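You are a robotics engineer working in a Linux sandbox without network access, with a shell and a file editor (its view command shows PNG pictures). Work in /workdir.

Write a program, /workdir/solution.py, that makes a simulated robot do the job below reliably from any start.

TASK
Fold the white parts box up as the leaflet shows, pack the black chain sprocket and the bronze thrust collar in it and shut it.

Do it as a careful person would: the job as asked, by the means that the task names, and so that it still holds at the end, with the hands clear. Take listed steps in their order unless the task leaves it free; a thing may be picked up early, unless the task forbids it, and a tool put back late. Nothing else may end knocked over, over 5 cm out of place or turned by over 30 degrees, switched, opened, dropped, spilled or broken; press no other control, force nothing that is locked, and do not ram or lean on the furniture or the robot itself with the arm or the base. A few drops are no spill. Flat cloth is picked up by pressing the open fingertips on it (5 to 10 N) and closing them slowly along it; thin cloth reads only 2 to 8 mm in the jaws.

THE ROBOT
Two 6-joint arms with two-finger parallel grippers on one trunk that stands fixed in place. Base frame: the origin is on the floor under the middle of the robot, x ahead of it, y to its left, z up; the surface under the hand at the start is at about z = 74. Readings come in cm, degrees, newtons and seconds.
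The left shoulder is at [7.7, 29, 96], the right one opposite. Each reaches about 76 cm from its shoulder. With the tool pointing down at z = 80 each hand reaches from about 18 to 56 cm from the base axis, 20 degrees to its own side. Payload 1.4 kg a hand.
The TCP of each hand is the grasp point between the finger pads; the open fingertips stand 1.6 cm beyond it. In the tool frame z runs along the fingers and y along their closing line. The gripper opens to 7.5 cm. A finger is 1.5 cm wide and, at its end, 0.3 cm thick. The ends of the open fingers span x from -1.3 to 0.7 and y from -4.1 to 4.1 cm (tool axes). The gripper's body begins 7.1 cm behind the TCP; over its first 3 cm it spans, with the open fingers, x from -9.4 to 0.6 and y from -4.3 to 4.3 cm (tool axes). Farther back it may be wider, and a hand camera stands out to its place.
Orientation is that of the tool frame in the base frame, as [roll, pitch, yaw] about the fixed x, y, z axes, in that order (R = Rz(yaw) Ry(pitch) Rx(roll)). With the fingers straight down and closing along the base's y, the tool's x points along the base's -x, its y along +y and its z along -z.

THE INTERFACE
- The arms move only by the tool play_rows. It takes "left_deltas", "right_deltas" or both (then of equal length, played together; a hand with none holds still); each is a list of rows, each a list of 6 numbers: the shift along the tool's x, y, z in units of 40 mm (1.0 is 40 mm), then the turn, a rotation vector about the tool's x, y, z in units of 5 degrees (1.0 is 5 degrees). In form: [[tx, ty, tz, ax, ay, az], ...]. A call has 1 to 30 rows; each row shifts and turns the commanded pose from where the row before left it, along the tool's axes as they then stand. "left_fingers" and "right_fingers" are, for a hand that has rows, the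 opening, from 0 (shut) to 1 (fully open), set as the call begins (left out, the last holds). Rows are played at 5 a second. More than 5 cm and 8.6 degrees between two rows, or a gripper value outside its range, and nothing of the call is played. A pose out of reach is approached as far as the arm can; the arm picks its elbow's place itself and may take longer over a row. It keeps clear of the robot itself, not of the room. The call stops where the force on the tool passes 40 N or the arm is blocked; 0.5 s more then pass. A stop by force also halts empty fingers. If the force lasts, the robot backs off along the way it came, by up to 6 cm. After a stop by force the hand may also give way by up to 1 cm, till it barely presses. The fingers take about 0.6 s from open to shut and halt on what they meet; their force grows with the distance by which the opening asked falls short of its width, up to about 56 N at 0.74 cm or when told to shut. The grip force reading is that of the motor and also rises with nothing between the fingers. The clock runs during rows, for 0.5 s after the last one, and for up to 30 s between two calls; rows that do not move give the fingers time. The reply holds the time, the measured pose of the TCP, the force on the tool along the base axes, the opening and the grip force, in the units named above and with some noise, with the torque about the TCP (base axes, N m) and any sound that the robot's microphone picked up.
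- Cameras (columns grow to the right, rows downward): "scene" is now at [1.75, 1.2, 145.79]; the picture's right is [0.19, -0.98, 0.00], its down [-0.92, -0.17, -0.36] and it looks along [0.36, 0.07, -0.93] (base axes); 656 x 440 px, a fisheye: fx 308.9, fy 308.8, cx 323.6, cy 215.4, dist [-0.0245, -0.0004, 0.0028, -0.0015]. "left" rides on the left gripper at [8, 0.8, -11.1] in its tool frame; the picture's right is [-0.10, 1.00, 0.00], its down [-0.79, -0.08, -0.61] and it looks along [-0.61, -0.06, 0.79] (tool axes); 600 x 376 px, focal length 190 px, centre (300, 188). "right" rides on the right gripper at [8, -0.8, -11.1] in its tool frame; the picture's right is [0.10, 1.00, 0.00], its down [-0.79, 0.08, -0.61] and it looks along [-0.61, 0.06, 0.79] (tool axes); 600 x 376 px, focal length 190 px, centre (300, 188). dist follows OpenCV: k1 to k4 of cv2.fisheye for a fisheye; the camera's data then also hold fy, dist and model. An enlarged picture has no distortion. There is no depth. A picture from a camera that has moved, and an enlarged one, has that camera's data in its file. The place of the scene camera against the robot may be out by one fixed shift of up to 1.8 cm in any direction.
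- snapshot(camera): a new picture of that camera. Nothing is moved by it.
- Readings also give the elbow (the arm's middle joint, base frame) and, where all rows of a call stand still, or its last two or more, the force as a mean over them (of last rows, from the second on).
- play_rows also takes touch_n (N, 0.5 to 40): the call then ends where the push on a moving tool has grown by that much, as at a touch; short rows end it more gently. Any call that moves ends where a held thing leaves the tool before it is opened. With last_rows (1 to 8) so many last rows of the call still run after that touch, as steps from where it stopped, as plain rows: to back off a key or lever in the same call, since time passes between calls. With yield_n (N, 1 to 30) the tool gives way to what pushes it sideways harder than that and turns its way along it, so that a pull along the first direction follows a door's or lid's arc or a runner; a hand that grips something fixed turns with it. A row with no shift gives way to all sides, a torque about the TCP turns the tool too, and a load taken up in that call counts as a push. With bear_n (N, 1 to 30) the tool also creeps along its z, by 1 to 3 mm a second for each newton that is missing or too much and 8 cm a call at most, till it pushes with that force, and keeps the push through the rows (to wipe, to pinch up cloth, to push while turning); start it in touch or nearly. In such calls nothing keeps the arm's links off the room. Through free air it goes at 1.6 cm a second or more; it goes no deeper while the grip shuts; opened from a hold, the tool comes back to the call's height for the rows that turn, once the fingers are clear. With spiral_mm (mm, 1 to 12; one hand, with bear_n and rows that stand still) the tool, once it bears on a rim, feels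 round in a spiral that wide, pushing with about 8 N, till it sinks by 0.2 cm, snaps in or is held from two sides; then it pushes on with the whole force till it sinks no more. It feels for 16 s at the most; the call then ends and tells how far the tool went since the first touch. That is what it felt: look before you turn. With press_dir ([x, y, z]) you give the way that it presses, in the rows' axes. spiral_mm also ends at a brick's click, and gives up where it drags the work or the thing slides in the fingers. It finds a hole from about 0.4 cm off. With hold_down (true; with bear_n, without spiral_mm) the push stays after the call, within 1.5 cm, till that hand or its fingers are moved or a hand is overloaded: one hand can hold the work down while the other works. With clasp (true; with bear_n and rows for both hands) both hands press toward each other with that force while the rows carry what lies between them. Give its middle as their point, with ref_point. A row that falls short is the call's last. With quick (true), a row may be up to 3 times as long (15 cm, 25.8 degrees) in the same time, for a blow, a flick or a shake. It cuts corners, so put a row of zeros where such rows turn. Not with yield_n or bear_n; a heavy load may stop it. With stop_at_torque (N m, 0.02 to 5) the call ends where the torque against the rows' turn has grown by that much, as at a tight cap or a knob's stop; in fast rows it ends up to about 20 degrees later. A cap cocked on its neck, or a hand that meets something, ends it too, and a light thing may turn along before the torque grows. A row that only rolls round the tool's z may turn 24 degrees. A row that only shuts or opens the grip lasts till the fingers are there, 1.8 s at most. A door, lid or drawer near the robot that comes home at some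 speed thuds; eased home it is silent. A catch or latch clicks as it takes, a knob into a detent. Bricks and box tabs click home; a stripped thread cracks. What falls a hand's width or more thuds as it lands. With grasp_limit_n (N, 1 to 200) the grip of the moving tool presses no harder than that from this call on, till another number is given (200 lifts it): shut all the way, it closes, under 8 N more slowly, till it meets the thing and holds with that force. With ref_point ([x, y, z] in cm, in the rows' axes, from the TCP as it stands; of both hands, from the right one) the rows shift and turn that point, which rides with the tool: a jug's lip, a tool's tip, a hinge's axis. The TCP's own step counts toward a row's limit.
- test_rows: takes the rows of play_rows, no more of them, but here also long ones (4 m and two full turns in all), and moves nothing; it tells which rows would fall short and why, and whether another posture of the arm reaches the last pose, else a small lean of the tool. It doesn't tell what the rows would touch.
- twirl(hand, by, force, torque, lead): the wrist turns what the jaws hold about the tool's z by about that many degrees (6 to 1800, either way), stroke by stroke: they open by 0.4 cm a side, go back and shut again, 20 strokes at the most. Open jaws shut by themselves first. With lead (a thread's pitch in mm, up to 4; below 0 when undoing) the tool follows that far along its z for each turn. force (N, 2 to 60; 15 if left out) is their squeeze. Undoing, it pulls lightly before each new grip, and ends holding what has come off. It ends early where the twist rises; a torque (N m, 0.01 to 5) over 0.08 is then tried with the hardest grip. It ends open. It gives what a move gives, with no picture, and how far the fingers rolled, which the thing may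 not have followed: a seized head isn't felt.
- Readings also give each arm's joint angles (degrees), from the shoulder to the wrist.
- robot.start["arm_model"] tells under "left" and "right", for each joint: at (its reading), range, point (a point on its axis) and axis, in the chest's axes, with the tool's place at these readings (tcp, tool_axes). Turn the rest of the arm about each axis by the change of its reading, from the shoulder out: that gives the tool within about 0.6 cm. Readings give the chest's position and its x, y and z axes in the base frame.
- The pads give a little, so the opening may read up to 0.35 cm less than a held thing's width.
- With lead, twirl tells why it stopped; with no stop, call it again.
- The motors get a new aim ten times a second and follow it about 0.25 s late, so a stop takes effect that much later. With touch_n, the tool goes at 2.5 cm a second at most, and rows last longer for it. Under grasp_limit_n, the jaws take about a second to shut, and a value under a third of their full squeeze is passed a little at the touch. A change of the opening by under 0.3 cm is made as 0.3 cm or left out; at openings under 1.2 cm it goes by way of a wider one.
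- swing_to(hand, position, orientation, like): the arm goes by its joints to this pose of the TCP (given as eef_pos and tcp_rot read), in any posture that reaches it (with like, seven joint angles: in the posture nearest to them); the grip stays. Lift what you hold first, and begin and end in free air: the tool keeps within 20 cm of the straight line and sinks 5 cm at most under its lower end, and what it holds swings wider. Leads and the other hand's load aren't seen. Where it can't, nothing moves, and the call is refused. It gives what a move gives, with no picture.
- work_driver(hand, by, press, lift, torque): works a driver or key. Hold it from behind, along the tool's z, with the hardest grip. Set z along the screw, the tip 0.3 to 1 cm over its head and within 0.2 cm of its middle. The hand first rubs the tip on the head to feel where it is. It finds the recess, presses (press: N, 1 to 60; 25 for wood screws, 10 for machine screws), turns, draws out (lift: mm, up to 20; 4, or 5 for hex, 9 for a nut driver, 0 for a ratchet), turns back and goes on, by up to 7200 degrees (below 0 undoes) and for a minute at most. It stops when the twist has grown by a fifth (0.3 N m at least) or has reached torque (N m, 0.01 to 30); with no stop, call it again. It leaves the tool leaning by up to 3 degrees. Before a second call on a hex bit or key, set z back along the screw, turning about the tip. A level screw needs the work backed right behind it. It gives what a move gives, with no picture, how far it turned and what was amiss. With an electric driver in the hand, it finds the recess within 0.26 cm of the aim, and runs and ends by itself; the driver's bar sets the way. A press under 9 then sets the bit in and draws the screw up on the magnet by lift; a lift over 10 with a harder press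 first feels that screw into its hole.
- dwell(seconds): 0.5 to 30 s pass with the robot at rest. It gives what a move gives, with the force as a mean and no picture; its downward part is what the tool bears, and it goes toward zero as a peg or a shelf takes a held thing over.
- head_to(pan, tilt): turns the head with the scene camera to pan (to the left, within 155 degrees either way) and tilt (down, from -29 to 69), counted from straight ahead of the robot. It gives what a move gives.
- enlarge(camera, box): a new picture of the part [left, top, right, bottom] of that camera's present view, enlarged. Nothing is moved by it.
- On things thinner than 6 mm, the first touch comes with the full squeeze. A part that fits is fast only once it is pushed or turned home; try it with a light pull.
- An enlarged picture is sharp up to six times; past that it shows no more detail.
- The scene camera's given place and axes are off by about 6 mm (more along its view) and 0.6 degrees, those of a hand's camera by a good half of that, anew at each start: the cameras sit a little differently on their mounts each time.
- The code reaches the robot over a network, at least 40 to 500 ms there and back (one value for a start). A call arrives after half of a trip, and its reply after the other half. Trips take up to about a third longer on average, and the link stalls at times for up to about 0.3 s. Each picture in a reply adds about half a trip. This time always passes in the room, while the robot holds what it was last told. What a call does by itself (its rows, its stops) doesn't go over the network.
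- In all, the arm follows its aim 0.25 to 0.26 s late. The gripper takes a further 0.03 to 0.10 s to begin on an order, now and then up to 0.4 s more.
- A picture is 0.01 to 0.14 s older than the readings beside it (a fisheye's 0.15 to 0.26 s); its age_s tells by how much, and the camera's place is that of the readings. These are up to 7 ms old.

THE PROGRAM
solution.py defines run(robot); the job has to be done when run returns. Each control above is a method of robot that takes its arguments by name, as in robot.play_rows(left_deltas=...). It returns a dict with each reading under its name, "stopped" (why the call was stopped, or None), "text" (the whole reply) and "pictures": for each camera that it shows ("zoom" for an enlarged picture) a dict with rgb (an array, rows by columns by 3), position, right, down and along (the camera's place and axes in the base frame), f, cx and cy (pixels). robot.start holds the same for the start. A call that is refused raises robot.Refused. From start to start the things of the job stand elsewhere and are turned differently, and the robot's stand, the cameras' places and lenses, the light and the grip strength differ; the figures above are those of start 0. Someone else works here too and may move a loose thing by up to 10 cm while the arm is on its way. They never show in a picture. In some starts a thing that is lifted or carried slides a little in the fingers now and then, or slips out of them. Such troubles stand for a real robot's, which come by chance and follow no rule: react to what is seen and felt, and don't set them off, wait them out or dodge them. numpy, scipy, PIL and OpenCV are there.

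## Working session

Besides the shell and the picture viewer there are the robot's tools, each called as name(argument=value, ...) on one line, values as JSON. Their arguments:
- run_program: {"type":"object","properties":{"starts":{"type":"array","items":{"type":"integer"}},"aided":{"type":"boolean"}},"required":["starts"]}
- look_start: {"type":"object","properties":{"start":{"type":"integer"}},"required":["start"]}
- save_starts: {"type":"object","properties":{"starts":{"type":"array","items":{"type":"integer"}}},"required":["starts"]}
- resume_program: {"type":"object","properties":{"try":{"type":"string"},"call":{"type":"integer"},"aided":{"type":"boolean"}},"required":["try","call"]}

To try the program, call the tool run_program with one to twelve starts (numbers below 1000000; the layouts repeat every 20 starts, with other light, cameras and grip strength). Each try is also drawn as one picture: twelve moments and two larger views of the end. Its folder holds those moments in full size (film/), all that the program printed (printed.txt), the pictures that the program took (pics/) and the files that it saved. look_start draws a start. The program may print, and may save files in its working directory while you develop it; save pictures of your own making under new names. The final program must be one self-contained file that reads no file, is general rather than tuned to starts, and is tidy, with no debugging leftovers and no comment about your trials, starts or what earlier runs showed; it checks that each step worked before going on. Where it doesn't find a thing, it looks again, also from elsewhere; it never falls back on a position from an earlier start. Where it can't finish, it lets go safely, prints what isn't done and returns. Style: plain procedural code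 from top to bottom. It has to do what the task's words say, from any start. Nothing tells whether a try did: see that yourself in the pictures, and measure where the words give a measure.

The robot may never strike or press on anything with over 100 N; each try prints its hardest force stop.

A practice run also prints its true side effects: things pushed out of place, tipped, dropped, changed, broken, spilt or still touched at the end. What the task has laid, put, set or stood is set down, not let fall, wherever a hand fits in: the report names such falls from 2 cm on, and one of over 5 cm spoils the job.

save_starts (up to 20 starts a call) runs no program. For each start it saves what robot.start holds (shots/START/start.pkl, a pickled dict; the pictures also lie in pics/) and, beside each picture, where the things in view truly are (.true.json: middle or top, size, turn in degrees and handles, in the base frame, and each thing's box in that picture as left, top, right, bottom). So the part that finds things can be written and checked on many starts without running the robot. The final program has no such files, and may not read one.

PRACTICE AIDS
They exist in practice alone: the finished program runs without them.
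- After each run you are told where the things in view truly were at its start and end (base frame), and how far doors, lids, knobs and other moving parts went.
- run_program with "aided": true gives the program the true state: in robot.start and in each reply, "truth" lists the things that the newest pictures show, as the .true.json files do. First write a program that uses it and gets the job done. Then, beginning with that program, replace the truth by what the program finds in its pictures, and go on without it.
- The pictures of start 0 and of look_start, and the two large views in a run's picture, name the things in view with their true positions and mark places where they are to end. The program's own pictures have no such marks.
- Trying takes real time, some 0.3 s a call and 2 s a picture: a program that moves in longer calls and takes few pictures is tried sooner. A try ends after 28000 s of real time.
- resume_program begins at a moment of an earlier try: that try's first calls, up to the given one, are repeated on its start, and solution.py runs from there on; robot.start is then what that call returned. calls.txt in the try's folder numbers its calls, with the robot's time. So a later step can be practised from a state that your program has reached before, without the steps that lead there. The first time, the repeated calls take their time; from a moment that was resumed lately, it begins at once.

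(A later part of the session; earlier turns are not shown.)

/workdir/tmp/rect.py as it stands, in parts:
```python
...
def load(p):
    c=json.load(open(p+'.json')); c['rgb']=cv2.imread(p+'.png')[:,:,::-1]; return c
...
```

```bash
cd /workdir; cat src/g_fold.py src/h_two.py src/m_steps.py dev/dbg0.py dev/dbg1.py; cat dry.py ck.py tmp/steps.py
```

```text
# ---------------------------------------------------------------- folding flaps that lie on the table

KEPT = 0.59  # the share of a bend that a crease keeps when it has been held for some seconds
MOST_LEAN = 42
PINCH_LEAN = -12


def arc(start, end, step=5.5):
    return np.linspace(start, end, int(abs(end - start) / step) + 2)


def expect(name, degrees):
    """Notes about where a crease should now rest, and that the box may have shifted."""
    S.x[SLOT[name]] = np.radians(degrees)
    loosen(POSE, [0.75, 0.75, 0.03])


def leaning(work, lean):
    """The tool with its fingers closing across the crease and its top leaning inwards."""
    return pointing(work.heading, lean, np.degrees(np.arctan2(-work.out[1], -work.out[0])))


def slope(work, degrees):
    return work.out * np.cos(np.radians(degrees)) + [0, 0, np.sin(np.radians(degrees))]


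def pinned(work, inside, lean, opening, up=0):
    """The pose with the inner fingertip on the card, that far inside the crease."""
    point = work.origin - inside * work.out + [0, 0, 2 * HALF_CARD + up]
    return point + slope(work, lean) * opening / 2, leaning(work, lean)


def on_flap(work, radius, degrees):
    """The pose with the fingers along the flap."""
    return work.origin + [0, 0, HALF_CARD] + radius * slope(work, degrees), leaning(work, degrees - 90)


def ways_to_fold(name, low_only=False):
    """Each hand and heading that might work across this flap's crease."""
    _, at, out, outline = PANELS[name]
    ways, out = [], np.array([*out, 0.0])
    for arm in S.arms.values():
        for heading in (90, 270) if out[0] else (0, 180):
            work = SimpleNamespace(arm=arm, name=name, heading=heading, out=out,
                                   origin=np.array([*at, 0]) + [0, 22 * (name[0] == "wing"), 0],
                                   length=((np.array(outline) - at) @ out[:2]).max())
            poses = [pinned(work, 1, -7, OPEN), pinned(work, 2, -3, OPEN, 10), pinned(work, 1, MOST_LEAN, 6.5)]
            if not low_only:
                poses += [on_flap(work, r, 90 + PINCH_LEAN) for r in (2, 8)] + [pinned(work, 4.4, 32, 1.5)]
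                poses += [on_flap(work, 2.5, 90 + MOST_LEAN)]
            work.poses = [(arm, poses, 5)]
            ways.append(work)
    return ways


def pin(work, inside, lean, force):
    """Sets the open fingers across the flap and presses the inner one on the card."""
    move(work.arm, [pinned(work, inside, lean, OPEN, up) for up in (6, 1)], opening=OPEN)
    move(work.arm, [pinned(work, inside, lean, OPEN)], speed=3, force=[0, 0, -force], rows=6)


def prise(work):
    """Pins the blank with one fingertip and levers a low flap up by its edge with the other."""
    arm, start = work.arm, angle(work.name)
    reach = work.length * np.cos(np.radians(start))
    inside, lean = OPEN - 0.75 - reach, np.interp(start, [0, 15], [-6, -2])
    pin(work, inside, lean, 23)
    move(arm, [pinned(work, inside, lean, OPEN - 0.75)], rows=4, opening=work.length - 0.2, grasp_limit_n=12)
    gap = arm.opening
    move(arm, [pinned(work, inside, 4, gap)], turn_speed=6)
    move(arm, [pinned(work, inside, x, gap - x / 100) for x in arc(4, MOST_LEAN)], rows=22)
    move(arm, [pinned(work, inside, 20, OPEN), pinned(work, inside, 10, OPEN, 4)], opening=OPEN, force=[0, 0, 0])
    expect(work.name, 28)


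def bend(work):
    """Pinches a raised flap by its edge and bends it well over."""
    arm, start, R = work.arm, angle(work.name), leaning(work, PINCH_LEAN)
    edge = on_flap(work, work.length, start)[0]
    depth = np.clip(edge[2] - 1, 1, 2.3)
    gap = depth * np.tan(np.radians(90 + PINCH_LEAN - start)) + 0.4
    tips, radius = edge + depth * R[:, 2] - slope(work, PINCH_LEAN) * gap / 2, work.length - depth
    move(arm, [(tips - (depth + 2) * R[:, 2], R), (tips, R)], opening=min(gap + 2, OPEN))
    move(arm, [(tips, R)], opening=0, rows=4, grasp_limit_n=20)
    move(arm, [on_flap(work, radius, x) for x in arc(90 + PINCH_LEAN, 90 + MOST_LEAN)],
         force=[0, 0, -4], opening=0, grasp_limit_n=45)
    move(arm, [on_flap(work, radius, x) for x in arc(90 + MOST_LEAN, 90 + PINCH_LEAN)], force=[0, 0, 0])
    move(arm, [on_flap(work, radius, 90 + PINCH_LEAN)], opening=4, rows=2)
    move(arm, [on_flap(work, work.length + 1, 90 + PINCH_LEAN)])
    expect(work.name, 68)


def press_over(work, top):
    """Pins the blank with one fingertip, closes the other over a standing flap and holds it bent."""
    arm = work.arm
    inside = min(OPEN - 0.8 - work.length * np.cos(np.radians(angle(work.name))), 4.5)
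    pin(work, inside, 0, 16)
    for degrees, lean, rows in ((90, 15, 3), (122, 32, 3), (top, 32, 30), (122, 32, 3), (70, 10, 3)):
        a, b = np.radians([degrees, lean])
        gap = inside * np.cos(b) + work.length * np.cos(a - b)
        if degrees > 90 + lean:
            gap = (inside * np.sin(a) + HALF_CARD * (1 + np.cos(a))) / np.sin(a - b)
        move(arm, [pinned(work, inside, lean, gap)], opening=gap - 0.2, rows=rows, grasp_limit_n=30)
    move(arm, [pinned(work, inside, 10, gap, 0.5), pinned(work, inside, 0, gap, 6)], force=[0, 0, 0])
    expect(work.name, KEPT * top)


def fold_flap(ways, goal):
    """Raises a flap off the table and overbends it until it stays at about the goal."""
    name, top, doubt = ways[0].name, None, None
    for _ in range(9):
        work = station(ways)
        travel(work.arm, *pinned(work, 2, -3, OPEN, 10), OPEN)
        look(work.arm, doubt)
        if angle(name) > goal - 4:
            return
        if angle(name) < 19:
            prise(work)
        elif angle(name) < 56:
            bend(work)
        else:
            top = min(top + (goal - angle(name)) / KEPT if top else goal / KEPT, 172)
            press_over(work, top)
        doubt = {name: (0, angle(name) + 20)}
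    raise Failed(f"the {name} won't stay up")


# ---------------------------------------------------------------- folding with one hand while the other holds the blank

def on_panel(name, point, angles):
    """A point of the flat blank and its panel's axes, in the box frame, with creases at these angles."""
    x = np.r_[0, 0, 0, S.x[3:]]
    for crease, degrees in angles.items():
        x[SLOT[crease]] = np.radians(degrees)
    turn, shift = (frames[NAMES.index(name)] for frames in panel_frames(x)[:2])
    return turn @ point + shift - [0, 0, TABLE], turn


def with_holder(work, held, free, v, lean):
    """Ways to take the poses held while the other hand presses on the blank at v, leaning towards +v."""
    ways = []
    for heading in (0, 180):
        hold = np.array([0, v, 2 * HALF_CARD]) + 2 * pointing(heading)[:, 0], pointing(heading, lean, 90)
        holder = [hold] * len(held) + [over(hold)] * len(free)
        way = SimpleNamespace(**vars(work), hold=hold)
        way.poses = [(work.arm, held + free, 3.5), (other(work.arm), holder, 0)]
        ways.append(way)
    return ways


def over(pose):
    """The pose drawn back along the fingers until they clear the walls."""
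    point, R = pose
    return point - R[:, 2] * (8 - point[2]) / -R[2, 2], R


def hold_blank(way):
    holder = other(way.arm)
    travel(holder, *over(way.hold), 0, alone=False)
    move(holder, [(way.hold[0] + [0, 0, 1], way.hold[1])])
    move(holder, [way.hold], speed=3, force=[0, 0, -12], rows=4)


def release_blank(way):
    move(other(way.arm), [(way.hold[0] + [0, 0, 0.5], way.hold[1])], force=[0, 0, 0], rows=2)
    move(other(way.arm), [over(way.hold)])
    park(other(way.arm))


EAR_START = 32  # closing the open fingers at this angle takes a straight ear along


def on_ear(work, degrees, up=0):
    """The pose with the fingers astride the ear's top edge."""
    _, s, t = work.name
    angles = {work.name: degrees, ("side", s): angle(("side", s)) if angle(("side", s)) > 60 else 87}
    point, turn = on_panel(work.name, [s * (11.3 + up), t * 11.1, 0], angles)
    x, z = np.array([0, work.facing, 0]), np.array([-s, 0, 0])
    return point, turn @ np.c_[x, np.cross(z, x), z]


def ways_to_turn(ear):
    ways = []
    for arm in S.arms.values():
        for facing in (-1, 1):
            work = SimpleNamespace(arm=arm, name=ear, facing=facing)
            held, free = [on_ear(work, x) for x in (EAR_START, 90, 150)], [on_ear(work, x, 6) for x in (EAR_START, 90)]
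            ways += with_holder(work, held, free, *((20, 10) if ear[2] < 0 else (-10.5, -30)))
    return ways


def fold_ear(ways, goal):
    """Turns an ear in by its top edge and overbends it until it stays at about the goal."""
    name, top, doubt = ways[0].name, None, None
    for _ in range(4):
        way = station(ways)
        arm = way.arm
        travel(arm, *on_ear(way, max(angle(name), EAR_START), 6), OPEN)
        look(arm, doubt)
        if angle(name) > goal - 7:
            return
        start = max(angle(name), EAR_START)
        top = min(top + goal - angle(name), 152) if top else goal / KEPT
        hold_blank(way)
        move(arm, [on_ear(way, start, up) for up in (3, 0)], opening=OPEN if start < 60 else 4)
        move(arm, [on_ear(way, start)], opening=0, rows=4, grasp_limit_n=20)
        move(arm, [on_ear(way, x) for x in arc(start, top, 7.5)], turn_speed=40, rows=(top - start) // 7.5 + 27)
        move(arm, [on_ear(way, x) for x in arc(top, goal, 7.5)], turn_speed=40)
        move(arm, [on_ear(way, goal)], opening=3.5, rows=2)
        move(arm, [on_ear(way, goal, 6)])
        release_blank(way)
        expect(name, goal)
        doubt = {name: (0, 115)}
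    raise Failed(f"the {name} won't stay in")


def behind(work, angles, lean, opening=0):
    """The pose with the inner fingertip behind a panel that is being rolled over, near its end."""
    edge = on_panel(work.name, [0, work.end, -HALF_CARD], angles)[0]
    tilt = sum(angles.values())
    point = edge - work.depth * slope(work, max(tilt, 103 + lean))
    return point + slope(work, lean) * (opening / 2 + 0.25 * (tilt < 180 + lean)), leaning(work, lean)


def rolled(front, roll):
    return {"front": front, "top": roll / 2, "inner": roll / 2}


def astride(work, roll, up=0):
    """The pose and opening with one fingertip on the upright front wall and one on the inner wall."""
    inner = on_panel("inner", [0, work.end + work.depth, -HALF_CARD], rolled(90, roll))[0]
    outer = np.array([0, -7.8, 5.69 - 5.36 + work.depth])
    _, across, rise = inner - outer
    return ((inner + outer) / 2 + [0, 0, up], leaning(work, -np.degrees(np.arctan2(rise, across)))), norm(inner - outer)


def ways_to_roll():
    ways = []
    for arm in S.arms.values():
        for heading in (0, 180):
            work = SimpleNamespace(arm=arm, name="inner", heading=heading, out=np.array([0, -1.0, 0]), end=-19.2, depth=2.2)
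            held = [behind(work, rolled(*x), -40, 3.5) for x in ((0, 30), (40, 50), (90, 100))] + [astride(work, 160)[0]]
            ways += with_holder(work, held, [over(held[0])] + [astride(work, 180, up)[0] for up in (0, 6)], 1.2, 32)
    return ways


def roll_front(ways):
    """Raises the front wall and rolls the inner wall down over the ears until its tabs click."""
    way = station(ways)
    arm = way.arm
    travel(arm, [0, -14, 10], leaning(way, -15), 0)
    look(arm)
    start = rolled(angle("front"), angle("top") + angle("inner"))
    hold_blank(way)
    point, R = behind(way, start, -40)
    move(arm, [(point + [0, -4, 4], R), (point + [0, -1, 0], R)])
    for states, opening in ((((15, 36), (40, 50)), 0), (((52, 60),), 1.5), (((65, 70),), 3), (((85, 88), (90, 100)), 4.6)):
        move(arm, [behind(way, rolled(*x), -40, opening) for x in states], opening=opening, speed=4, grasp_limit_n=25)
    for roll in (115, 135, 160):
        pose, opening = astride(way, roll)
        move(arm, [pose], opening=opening, speed=4, rows=3)
    release_blank(way)
    move(arm, [astride(way, 180)[0]], opening=0, rows=8, grasp_limit_n=200)
    move(arm, [astride(way, 180)[0]], opening=3, rows=3)
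    move(arm, [astride(way, 180, 6)[0]])
    for name in ("front", "top", "inner"):
        expect(name, 90)


def folding_steps():
    """Each step's function, the ways to do it and the angle at which its flap is to rest."""
    steps = [(fold_flap, ways_to_fold("inner", low_only=True), 24)]
    steps += [(fold_flap, ways_to_fold(("side", s)), 86) for s in (1, -1)]
    steps += [(fold_ear, ways_to_turn(("ear", s, t)), 85) for t in (-1, 1) for s in (-1, 1)]
    steps += [(roll_front, ways_to_roll())]
    steps += [(fold_flap, ways_to_fold(("wing", s)), 95) for s in (1, -1)]
    return steps + [(fold_flap, ways_to_fold("flap"), 101)]
import pickle, time, json
np.set_printoptions(precision=2, suppress=True, linewidth=200)
def overlay(view,x,good=None,k=2):
    e=edges_in_view(view,x); im=cv2.resize(view.rgb[:,:,::-1],None,fx=k,fy=k,interpolation=cv2.INTER_CUBIC)
    for i in np.where(e.seen)[0]:
        cv2.circle(im,tuple(((e.pixels[i]+0.5)*k*4-2).round().astype(int).tolist()),5,(0,200,0) if good is None or good[i] else (0,0,255),-1,shift=2)
    return im
import sys, base64, zlib
LOG=[]; CALLS=[0]
class Counting:
    def __init__(s,r): s.r=r; s.Refused=r.Refused; s.start=r.start
    def __getattr__(s,n):
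        def f(**k):
            CALLS[0]+=1; r=getattr(s.r,n)(**k)
            if r.get('truth') and n in('snapshot',): S.seen={t['name']:t for t in r['truth']}
            if 'truth' in r: S.truth={t['name']:t for t in r['truth']}
            return r
        return f
_read=read
def read(reply):
    for l in reply['text'].split('\n'):
        if not l.startswith(('left_','right_','chest','head','time_s','left joints','right joints','stops so far')): trace('  >>',l[:200])
    S.time=reply['time_s']; S.grip={h:reply[h+'_gripper_force'] for h in HANDS}
    if 'out of reach' in reply['text'] or reply['stopped']: raise RuntimeError('short')
    return _read(reply)
TN={'front':'front wall','top':'wall top','inner':'inner wall','back':'back wall','lid':'lid','flap':'lid flap'}
for s,a in ((-1,'left'),(1,'right')):
    TN['side',s]=a+' side'; TN['wing',s]=a+' lid wing'; TN['ear',s,-1]=a+' front ear'; TN['ear',s,1]=a+' back ear'
def short(n): return n if isinstance(n,str) else n[0][0]+''.join('-+'[k>0] for k in n[1:])
def true_x():
    x=S.x.copy(); T=getattr(S,'truth',{}); b=T.get('white parts box')
    for n,t in TN.items():
        if 'white parts box '+t in T: x[SLOT[n]]=np.radians(T['white parts box '+t]['now'])
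    if b: x[:3]=b['centre'][0],b['centre'][1],np.radians(b['yaw'])
    else:
        _,_,ax,pv=panel_frames(np.r_[0,0,0,x[3:]])
        for n in ('back','front','lid','inner','flap'):
            t=T.get('white parts box '+TN[n])
            if t:
                k=NAMES.index(n); x[2]=np.arctan2(t['axis'][1],t['axis'][0])-np.arctan2(ax[k][1],ax[k][0]); x[:2]=t['pivot'][:2]-(spin(2,x[2])@pv[k])[:2]; break
    x[2]=S.x[2]+(x[2]-S.x[2]+np.pi)%(2*np.pi)-np.pi
    return x
def state():
    T=getattr(S,'truth',{}); b=T.get('white parts box')
    return ' '.join(f"{short(n)}={T['white parts box '+t]['now']:.0f}" for n,t in TN.items() if 'white parts box '+t in T and abs(T['white parts box '+t]['now'])>1.5)+(f" B{b['centre']},{b['yaw']:.0f},{b['tilt']}" if b else '')
TRACE=open('trace.txt','w')
def trace(*a): print(*a,file=TRACE,flush=True)
def say(tag,out=False):
    trace('==',f'{S.time:.0f} #{CALLS[0]}',tag,state())
    if out: print(f'{S.time:.0f} #{CALLS[0]}',tag,state())
def savelog(): pickle.dump((S.arms,LOG,S.table_edge),open('log.pkl','wb'))
_play=play
def play(arm,aims,**k):
    r=_play(arm,aims,**k); f=sys._getframe(1)
    while f.f_code.co_name in('move','glide','<listcomp>'): f=f.f_back
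    at=k.get('at',TIP); aim=(pose_at(arm,arm.aim,at)[0]-[S.x[0],S.x[1],TABLE])@spin(2,S.x[2])
    trace(f'#{CALLS[0]} {f.f_code.co_name}:{f.f_lineno-f.f_code.co_firstlineno}',arm.hand[0],aim.round(1),'d',(where(arm,at)-aim).round(1),'F',(arm.felt@spin(2,S.x[2])).round(),f'op {arm.opening:.2f} g {S.grip[arm.hand]:.0f}','' if r else 'STOP',state())
    return r
_see=see
def see(view,creases):
    x0,c0=S.x.copy(),S.cov.copy(); t=time.time(); ok=_see(view,creases); xt=true_x(); d=S.x-xt; LOG.append((view,x0.copy(),c0.copy(),creases,xt))
    wrong={short(n):round(float(np.degrees(d[SLOT[n]])),1) for n in NAMES[1:] if abs(d[SLOT[n]])>0.035}
    msg=f"  look {len(LOG)-1} #{CALLS[0]} {view.name[0]} ok={ok} {S.good.sum() if ok else 0}/{S.share if ok else 0:.2f} dpose {d[:2].round(1)} {np.degrees(d[2]):.1f} {wrong} {time.time()-t:.1f}s "+state(); trace(msg)
    if AIDED and (not ok or norm(d[:2])>1.5 or abs(d[2])>0.06 or abs(d[CREASES]).max()>0.08):
        trace('VISION RESET'); S.x,S.cov=x0,c0; S.x[:17]=xt[:17]; S.x[PLAY]=0; forget(POSE,[.3,.3,.02]); forget(CREASES,.02); forget(PLAY,0.003)
        S.x,S.cov,_,S.good=fit(view,S.x,S.x,S.cov,(8,5,3,2)); S.share=0; return True
    return ok
AIDED=True
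def wrap(name):
    f=globals()[name]
    def g(*a,**k):
        r=f(*a,**k); say(name+' '+' '.join(short(x.name) + ' '+x.arm.hand[0] if hasattr(x,'name') and hasattr(x,'arm') else str(np.round(x,1)) for x in a if hasattr(x,'name') or isinstance(x,(int,float,np.ndarray)))); return r
    globals()[name]=g
for n in 'drag prise bend press_over fold_ear roll_front'.split():
    if n in globals(): wrap(n)
def zoom(cen=(0,0,3),size=110):
    if not hasattr(S,'scene'): S.scene=make_view('scene',S.robot.snapshot(camera='scene')['pictures']['scene'])
    q=project(S.scene,S.scene.p,S.scene.R,to_room(cen,np.eye(3))[0])
    S.robot.enlarge(camera='scene',box=[int(q[0]-size/2),int(q[1]-size/2),int(q[0]+size/2),int(q[1]+size/2)])
def checkpoint(tag):
    keep={k:v for k,v in vars(S).items() if k not in('robot','scene','seen')}
    pickle.dump((keep,CALLS[0]),open(f'ck_{tag}.pkl','wb')); say('CHECKPOINT '+tag,True); savelog()
def restore(robot,blob):
    keep,CALLS[0]=pickle.loads(zlib.decompress(base64.b64decode(blob))); vars(S).update(keep); S.robot=Counting(robot); read(robot.start)
def begin(robot,hands=HANDS,foot=(58,25),edge=25):
    global T0; T0=time.time()
    S.robot=Counting(robot); S.arms={h:make_arm(robot.start,h) for h in HANDS}; read(robot.start); start_estimate(0,0,0); S.safe_height=8; S.next_steps=[]
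    for arm in S.arms.values(): swing(arm,inverse(arm,np.array([27,-38*arm.sign,99.]),DOWN))
    read(S.robot.head_to(pan=10,tilt=62)); r=S.robot.snapshot(camera='scene'); S.scene=make_view('scene',r['pictures']['scene'])
    S.x=true_x(); S.cov[POSE,POSE]=np.diag([.03,.03,.004])**2; S.table_edge=edge
    S.leaflet=SimpleNamespace(foot=np.array([*foot,TABLE]),axes=spin(1,np.radians(15))@spin(2,-np.pi/2),half_width=22)
    S.parts=[SimpleNamespace(name=n,place=np.array(S.truth[n]['centre'][:2]),packed=False) for n in ('black chain sprocket','bronze thrust collar') if n in S.truth]
    for h in hands:
        arm=S.arms[h]; s=-arm.sign; y=0 if h=='left' else -8
        for k,(p,R) in enumerate([([-4,y+4*s,12],pointing(180)),([-2,y+8*s,9],pointing(180-s*70,15,0)),([-3,y-2*s,9],pointing(180+s*(40 if h=='left' else -20),20,90*s)),([-4,y+6*s,6],pointing(180-s*90,20,180))]):
            glide(arm,aims_for(arm,*to_room(p,R)),opening=OPEN)
            v=make_view(h,S.robot.snapshot(camera=h)['pictures'][h]); S.x[PLAY]=0; forget(PLAY,0.003); fit_fingertips(v); S.x,S.cov,seen,good=fit(v,S.x,S.x,S.cov,(24,16,10,6,3,2))
        print("mount",good.sum(),seen.sum(),S.x[MOUNT[h]][6:9],np.degrees(S.x[MOUNT[h]][9:]),np.degrees(S.x[MOUNT[h]][:6]))
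        park(arm)
def resync(robot, blob, call):
    restore(robot, blob); CALLS[0] = call; S.next_steps=[]
    for arm in S.arms.values(): del arm.sent
    read(robot.start)
    for arm in S.arms.values():
        p, R = forward(arm, arm.q)[2:]
        swing(arm, inverse(arm, p + [0, 0, 1], R))
    S.robot.snapshot(camera='scene'); read(S.robot.dwell(seconds=0.5)); S.x[:17] = true_x()[:17]
def do_steps(first=0,last=99):
    steps=folding_steps()
    try:
        for k,(do,ways,*goal) in enumerate(steps):
            if first<=k<last:
                S.next_steps=[step[1] for step in steps[k+1:]]; do(ways,*goal); S.next_steps=[]; checkpoint(str(k+1))
    finally: savelog()
# offline dry run: usage dry.py START [steps-expression]; ideal robot, no vision
import sys,json,pickle,glob,time,traceback
src=''.join(open(f).read() for f in sorted(glob.glob('src/[a-y]_*.py'))); exec(compile(src,'SRC','exec'))
np.set_printoptions(precision=1,suppress=True,linewidth=200)
n=int(sys.argv[1]); st=pickle.load(open(f'shots/{n}/start.pkl','rb')); T={}
for c in ['scene','left','right']:
    for t in json.load(open(f'shots/{n}/pics/000_{c}.true.json'))['things']: T[t['name']]=t
LAY=[(39,14.9,6),(43.1,10.2,0),(40.1,18.2,12),(38.8,12.5,9),(31.2,20.8,-15),(38.7,28.8,0),(39.1,4.6,0),(43.4,20.4,14),(30,4,19),(32.4,17.6,30),(40.4,20.8,7),(28.4,18.3,-17),(40.9,16.2,-27),(39.6,19.6,-4),(32.9,12.2,-37),(31.9,14.1,25),(41.6,17.3,23),(30.7,15.1,-17),(28.8,29.9,-160),(33.8,5.4,-4)]
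S.arms={h:make_arm(st,h) for h in HANDS}; read(dict(st,stopped=None)); x,y,a=LAY[n]; start_estimate(x,y,np.radians(a)); S.safe_height=8; S.next_steps=[]
try: R=json.load(open('tmp/room.json'))[str(n)]
except Exception: R=dict(edge=min(25,x-8),foot=[{0:65,8:48,6:51}.get(n,57),25],yaw=-90,parts=[T[k]['centre'][:2] for k in ('black chain sprocket','bronze thrust collar') if k in T])
S.table_edge=R['edge']; S.leaflet=SimpleNamespace(foot=np.array([*R['foot'],TABLE]),axes=spin(2,np.radians(R['yaw']+90))@spin(1,np.radians(15))@spin(2,-np.pi/2),half_width=22)
S.parts=[SimpleNamespace(name='part%d'%i,place=np.array(p),packed=False) for i,p in enumerate(R['parts'])]
CLOCK=[0,0]; LAST=[None]
def panel_gap(c,r):
    turns,shifts=panel_frames(S.x)[:2]; out={}
    for k,nm in enumerate(NAMES):
        if abs(turns[k][2,2])>.99 and shifts[k][2]<TABLE+.5 and turns[k][2,2]>0: continue
        p=(c-shifts[k])@turns[k]; o=np.array(PANELS[nm][3]); s=np.roll(o,-1,0)-o; w=s[:,::-1]*[1,-1]/norm(s)[:,None]
        b=np.maximum((p[...,:2]@w.T-(o*w).sum(1)).max(-1),0); out[nm]=(np.hypot(b,p[...,2])-r-.15).min()
    return out
def play(arm,aims,opening=None,force=None,at=TIP,**o):
    if opening is not None: arm.opening=max(opening,.2)
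    if opening==0 and o.get('grasp_limit_n')==12: arm.opening=6.7
    Q=np.array(aims); Qt=Q+sag(arm,Q); c,r=balls(arm,Qt,arm.opening); c2,r2=balls(other(arm),other(arm).aim,other(arm).opening)
    w=[(norm(c[:,:,None]-c2)-r[:,None]-r2).min(),(room_gap(c)-r).min(),slack(arm,Q).min(),(c[:,2:,2]-r[2:]).min()-TABLE]
    f=sys._getframe(1)
    while f.f_code.co_name in('move','glide','<listcomp>','pin','travel','rise','park'): f=f.f_back
    mine=f.f_locals.get('way',f.f_locals.get('work')); nm=getattr(mine,'name',None)
    skip=[k for k in NAMES if nm in lineage(k) or k in lineage(nm)[:3]*(nm in('inner','lid','flap'))] if nm and mine.arm is arm else []
    hit={k:round(float(g),1) for k,g in panel_gap(c,r).items() if g<0 and k not in skip and f.f_code.co_name!='drag'}
    if w[0]<5 or w[1]<.5 or w[2]<1 or w[3]<0 or hit: print('  TIGHT',f.f_code.co_name,f.f_lineno-f.f_code.co_firstlineno,arm.hand[0],'arms/room/joint/table',np.round(w,1),hit)
    arm.aim=arm.sent=arm.q=Q[-1]; CLOCK[0]+=0.2*len(Q)+0.8*(1+(len(Q)-1)//30); CLOCK[1]+=1; return True
def look(arm,creases=None): CLOCK[0]+=.6
def wrap(name):
    f=globals()[name]
    def g(*a,**k):
        t=time.time(); r=f(*a,**k)
        if name=='drag': print('  drag',a[0].arm.hand[0],'to',S.x[:2],np.degrees(S.x[2]).round())
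        elif name=='station': LAST[0]=r; CLOCK[0]+=time.time()-t
        else: print(f'{CLOCK[0]:.0f}s {CLOCK[1]}',name,getattr(a[0][0],'name','') if a else '',LAST[0] and LAST[0].arm.hand[0],f'cpu {time.time()-t:.1f}')
        return r
    globals()[name]=g
for k in 'drag station fold_flap fold_ear roll_front raise_back shut_lid'.split():
    if k in globals(): wrap(k)
_prise=prise
def prise(work):
    _prise(work)
    if work.name=='inner': S.x[SLOT['top']]=S.x[SLOT['inner']]=np.radians(15); S.x[SLOT['inner']]=np.radians(26)
def why(ways,box):
    box=np.array([[box[0],box[1],np.radians(box[2])]]); turn,shift=spin(2,box[0,2]),np.r_[box[0,:2],TABLE]
    for way in sorted(ways,key=lambda w:-margins(w,box)[0])[:4]:
        out=[]; B=[]
        for arm,poses,op in way.poses:
            p,R=map(np.array,zip(*poses)); q=aims_for(arm,p@turn.T+shift,turn@R); sl=slack(arm,q); k=sl.argmin(); room=np.degrees(np.minimum(q[k]-arm.limits[:,0],arm.limits[:,1]-q[k]))
            c,r=balls(arm,q,op); B.append(c); out.append(f'{arm.hand[0]} slack {sl.min():.0f}@{k} J{room.argmin()+1 if room.min()<=sl.min()+.01 else "str"} room {(room_gap(c)-r).min():.1f}')
        if len(B)==2: g=(norm(B[0][:,:,None]-B[1][:,None])-r[:,None]-r).min((1,2)); out.append(f'gap {g}')
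        print('   ',*out)
def survey(ways):
    boxes=np.stack(np.meshgrid(np.arange(26,47,1.5),np.arange(-12,36,3.),np.radians(np.arange(-48,49,8))),-1).reshape(-1,3); P,S.parts=S.parts,[]; boxes=boxes[blank_margins(boxes)>.7]; S.parts=P
    m=np.max([margins(w,boxes) for w in ways],0); o=m.argmax(); print('  n>1',(m>1).sum(),'of',len(m),'best',boxes[o,:2],np.degrees(boxes[o,2]).round(),m[o].round(1)); return boxes,m
for arm in S.arms.values(): arm.aim=arm.sent=arm.q=parked(arm,0)
exec(sys.argv[2] if len(sys.argv)>2 else open('tmp/steps.py').read())
# usage: ck.py RUN tag  -> prints BLOB assignment for embedding
import sys,glob,zlib,base64,pickle
f=glob.glob(f'runs/{int(sys.argv[1]):03d}_*/**/ck_{sys.argv[2]}.pkl',recursive=True)[0]; b=open(f,'rb').read()
print('BLOB=%r'%base64.b64encode(zlib.compress(b))); print('call',pickle.loads(b)[1],f,file=sys.stderr)
steps=folding_steps()
for k,(do,ways,*goal) in enumerate(steps):
    S.next_steps=[step[1] for step in steps[k+1:]]; do(ways,*goal)
```

View /workdir/runs/035_start0/pics/004_scene.png

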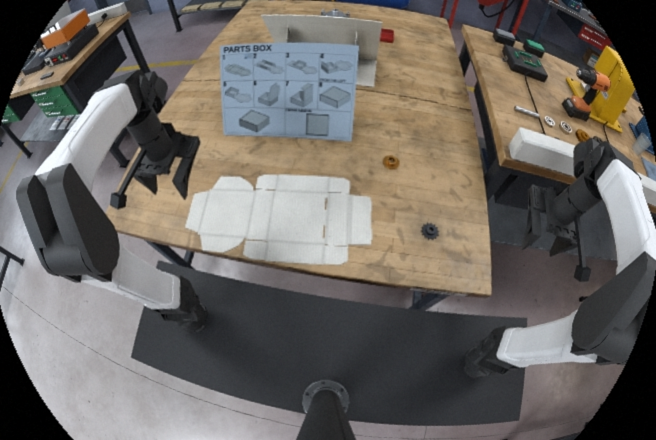

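```bash
cd /workdir; ls runs/035_start0 runs/035_start0/pics runs/035_start3/pics; cat tmp/top.py; cat runs/035_start0/pics/004_scene.json; cat mont.py; nproc; python3 -c "
import json
for t in json.load(open('shots/0/pics/000_scene.true.json'))['things']: print(t)
" | cut -c1-420
```

```text
runs/035_start0:
calls.txt
film
film.png
pics
printed.txt
solution.py
trace.txt

runs/035_start0/pics:
000_left.json
000_left.png
000_right.json
000_right.png
000_scene.json
000_scene.png
004_scene.json
004_scene.png
006_left.json
006_left.png
009_left.json
009_left.png
011_left.json
011_left.png
014_left.json
014_left.png
019_right.json
019_right.png

runs/035_start3/pics:
000_left.json
000_left.png
000_right.json
000_right.png
000_scene.json
000_scene.png
004_scene.json
004_scene.png
006_left.json
006_left.png
009_left.json
009_left.png
011_left.json
011_left.png
014_left.json
014_left.png
019_right.json
019_right.png
exec(open('dev/k0.py').read()); exec(open('dev/v0.py').read())
ims=[];s=2.6
for i in range(20):
    d=pickle.load(open(f'shots/{i}/start.pkl','rb')); c=camera(d['pictures']['scene'])
    X,Y=np.meshgrid(np.arange(100,0,-1/s),np.arange(65,-50,-1/s),indexing='ij')
    q=project(c,np.stack([X,Y,0*X+74],-1)).astype(np.float32)
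    im=cv2.remap(c['rgb'],q[...,0],q[...,1],cv2.INTER_LINEAR)[:,:,::-1].copy()
    for x in (20,40,60,80): cv2.line(im,(0,int((100-x)*s)),(999,int((100-x)*s)),(0,255,255))
    for y in (-30,0,30): cv2.line(im,(int((65-y)*s),0),(int((65-y)*s),999),(0,255,255))
    cv2.putText(im,str(i),(3,20),0,.7,(0,0,255),2); ims.append(im)
cv2.imwrite('tmp/a.png',np.vstack([np.hstack(ims[r*5:r*5+5]) for r in range(4)]))
{"position": [2.83, 1.32, 146.6], "right": [0.175, -0.9846, 0.0], "down": [-0.87, -0.1546, -0.4681], "along": [0.4609, 0.0819, -0.8837], "f": 308.9, "cx": 323.6, "cy": 215.4, "fy": 308.8, "dist": [-0.0245, -0.0004, 0.0028, -0.0015], "model": "fisheye", "age_s": 0.182}import sys,glob,cv2,numpy as np
# usage: mont.py run pattern [first:last] [cols] [width]
d=sorted(glob.glob(f'runs/{int(sys.argv[1]):03d}_*'))[0]; fs=sorted(glob.glob(f'{d}/pics/*{sys.argv[2]}*.png'),key=lambda f:int(f.split('/')[-1].split('_')[0]))
if len(sys.argv)>3: fs=eval(f'fs[{sys.argv[3]}]') if ':' in sys.argv[3] else [fs[int(i)] for i in sys.argv[3].split(',')]
cols=int(sys.argv[4]) if len(sys.argv)>4 else 3; W=int(sys.argv[5]) if len(sys.argv)>5 else 440
ims=[]
for f in fs:
    im=cv2.imread(f); im=cv2.resize(im,(W,int(W*im.shape[0]/im.shape[1])),interpolation=cv2.INTER_AREA); im=(255*(im/255.)**0.8).astype(np.uint8)
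    cv2.putText(im,f.split('/')[-1][:-4],(4,14),0,.5,(0,255,255)); ims.append(im)
rows=[]
for i in range(0,len(ims),cols):
    r=ims[i:i+cols];H=max(x.shape[0] for x in r); r=[cv2.copyMakeBorder(x,0,H-x.shape[0],0,0,0) for x in r]; r+=[r[0]*0]*(cols-len(r)); rows.append(np.hstack(r))
cv2.imwrite('tmp/a.png',np.vstack(rows)); print(len(fs))
2
{'name': 'white parts box', 'centre': [39.0, 14.9, 74.1], 'size': [15.3, 15.3, 0.3], 'yaw': 6.0, 'tilt': 0, 'foot_top_z': [74.0, 74.3], 'box': [268, 149, 332, 203]}
{'name': 'black chain sprocket', 'centre': [40.5, -20.7, 74.8], 'size': [5.4, 5.4, 1.6], 'yaw': -58.0, 'tilt': 0, 'foot_top_z': [74.0, 75.6], 'box': [433, 184, 441, 201]}
{'name': 'white parts box inside', 'top': [39.0, 15.1, 74.3], 'size': [12.6, 11.6], 'yaw': 6.0}
{'name': 'bronze thrust collar', 'centre': [61.5, -8.5, 74.8], 'size': [5.2, 5.2, 1.6], 'yaw': -108.0, 'tilt': 0, 'foot_top_z': [74.0, 75.6]}
{'name': 'white parts box left side', 'centre': [28.7, 13.7, 74.1], 'moves': 'turns', 'axis': [-0.11, 0.99, 0.0], 'pivot': [31.4, 14.0, 74.1], 'now': -0.0, 'shut_open': [90.0, 0.0], 'box': [266, 199, 326, 224]}
{'name': 'white parts box inner wall', 'centre': [40.9, -1.6, 74.1], 'handles': [[41.1, -3.5, 74.1]], 'moves': 'turns', 'axis': [-0.99, -0.11, 0.0], 'pivot': [40.6, 1.1, 74.1], 'now': -0.0, 'shut_open': [90.0, 0.0], 'box': [351, 154, 374, 204]}
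{'name': 'white parts box left front ear', 'centre': [29.8, 3.5, 74.1], 'handles': [[31.2, 1.4, 74.1]], 'moves': 'turns', 'axis': [-0.99, -0.11, 0.0], 'pivot': [29.4, 6.5, 74.1], 'now': -0.0, 'shut_open': [90.0, 0.0], 'box': [325, 204, 350, 224]}
{'name': 'white parts box wall top', 'centre': [40.5, 1.5, 74.1], 'moves': 'turns', 'axis': [-0.99, -0.11, 0.0], 'pivot': [40.5, 1.8, 74.1], 'now': -0.0, 'shut_open': [90.0, 0.0], 'box': [349, 154, 354, 204]}
{'name': 'white parts box left back ear', 'centre': [27.6, 23.9, 74.1], 'handles': [[28.4, 26.3, 74.1]], 'moves': 'turns', 'axis': [0.99, 0.11, 0.0], 'pivot': [27.8, 21.0, 74.1], 'now': 0.0, 'shut_open': [90.0, 0.0], 'box': [244, 199, 269, 219]}
{'name': 'white parts box front wall', 'centre': [40.2, 4.5, 74.1], 'moves': 'turns', 'axis': [-0.99, -0.11, 0.0], 'pivot': [39.9, 7.3, 74.1], 'now': -0.0, 'shut_open': [90.0, 0.0], 'box': [328, 152, 352, 206]}
{'name': 'white parts box back wall', 'centre': [37.9, 25.3, 74.1], 'moves': 'turns', 'axis': [0.99, 0.11, 0.0], 'pivot': [38.2, 22.5, 74.1], 'now': -0.0, 'shut_open': [90.0, 0.0], 'box': [248, 148, 274, 199]}
{'name': 'white parts box right side', 'centre': [49.4, 16.0, 74.1], 'moves': 'turns', 'axis': [0.11, -0.99, 0.0], 'pivot': [46.6, 15.7, 74.1], 'now': -0.0, 'shut_open': [90.0, 0.0], 'box': [278, 135, 332, 152]}
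{'name': 'white parts box right front ear', 'centre': [50.5, 5.8, 74.1], 'handles': [[50.3, 3.6, 74.1]], 'moves': 'turns', 'axis': [-0.99, -0.11, 0.0], 'pivot': [50.3, 8.8, 74.1], 'now': -0.0, 'shut_open': [90.0, 0.0], 'box': [330, 137, 352, 153]}
{'name': 'white parts box left lid wing', 'centre': [27.5, 34.4, 74.1], 'handles': [[25.6, 35.5, 74.1]], 'moves': 'turns', 'axis': [-0.11, 0.99, 0.0], 'pivot': [29.6, 34.3, 74.1], 'now': 0.0, 'shut_open': [90.0, 0.0], 'box': [201, 194, 246, 213]}
{'name': 'white parts box right back ear', 'centre': [48.2, 26.2, 74.1], 'handles': [[47.6, 28.4, 74.1]], 'moves': 'turns', 'axis': [0.99, 0.11, 0.0], 'pivot': [48.6, 23.3, 74.1], 'now': 0.0, 'shut_open': [90.0, 0.0]}
{'name': 'white parts box lid', 'centre': [36.8, 35.1, 74.1], 'moves': 'turns', 'axis': [0.99, 0.11, 0.0], 'pivot': [37.6, 28.0, 74.1], 'now': 0.0, 'shut_open': [90.0, 0.0], 'box': [199, 147, 257, 197]}
```

```bash
cd /workdir; python3 tmp/top.py; python3 -c "
import cv2; print(cv2.imread('tmp/a.png').shape)"
```

```text
(1040, 1495, 3)
```

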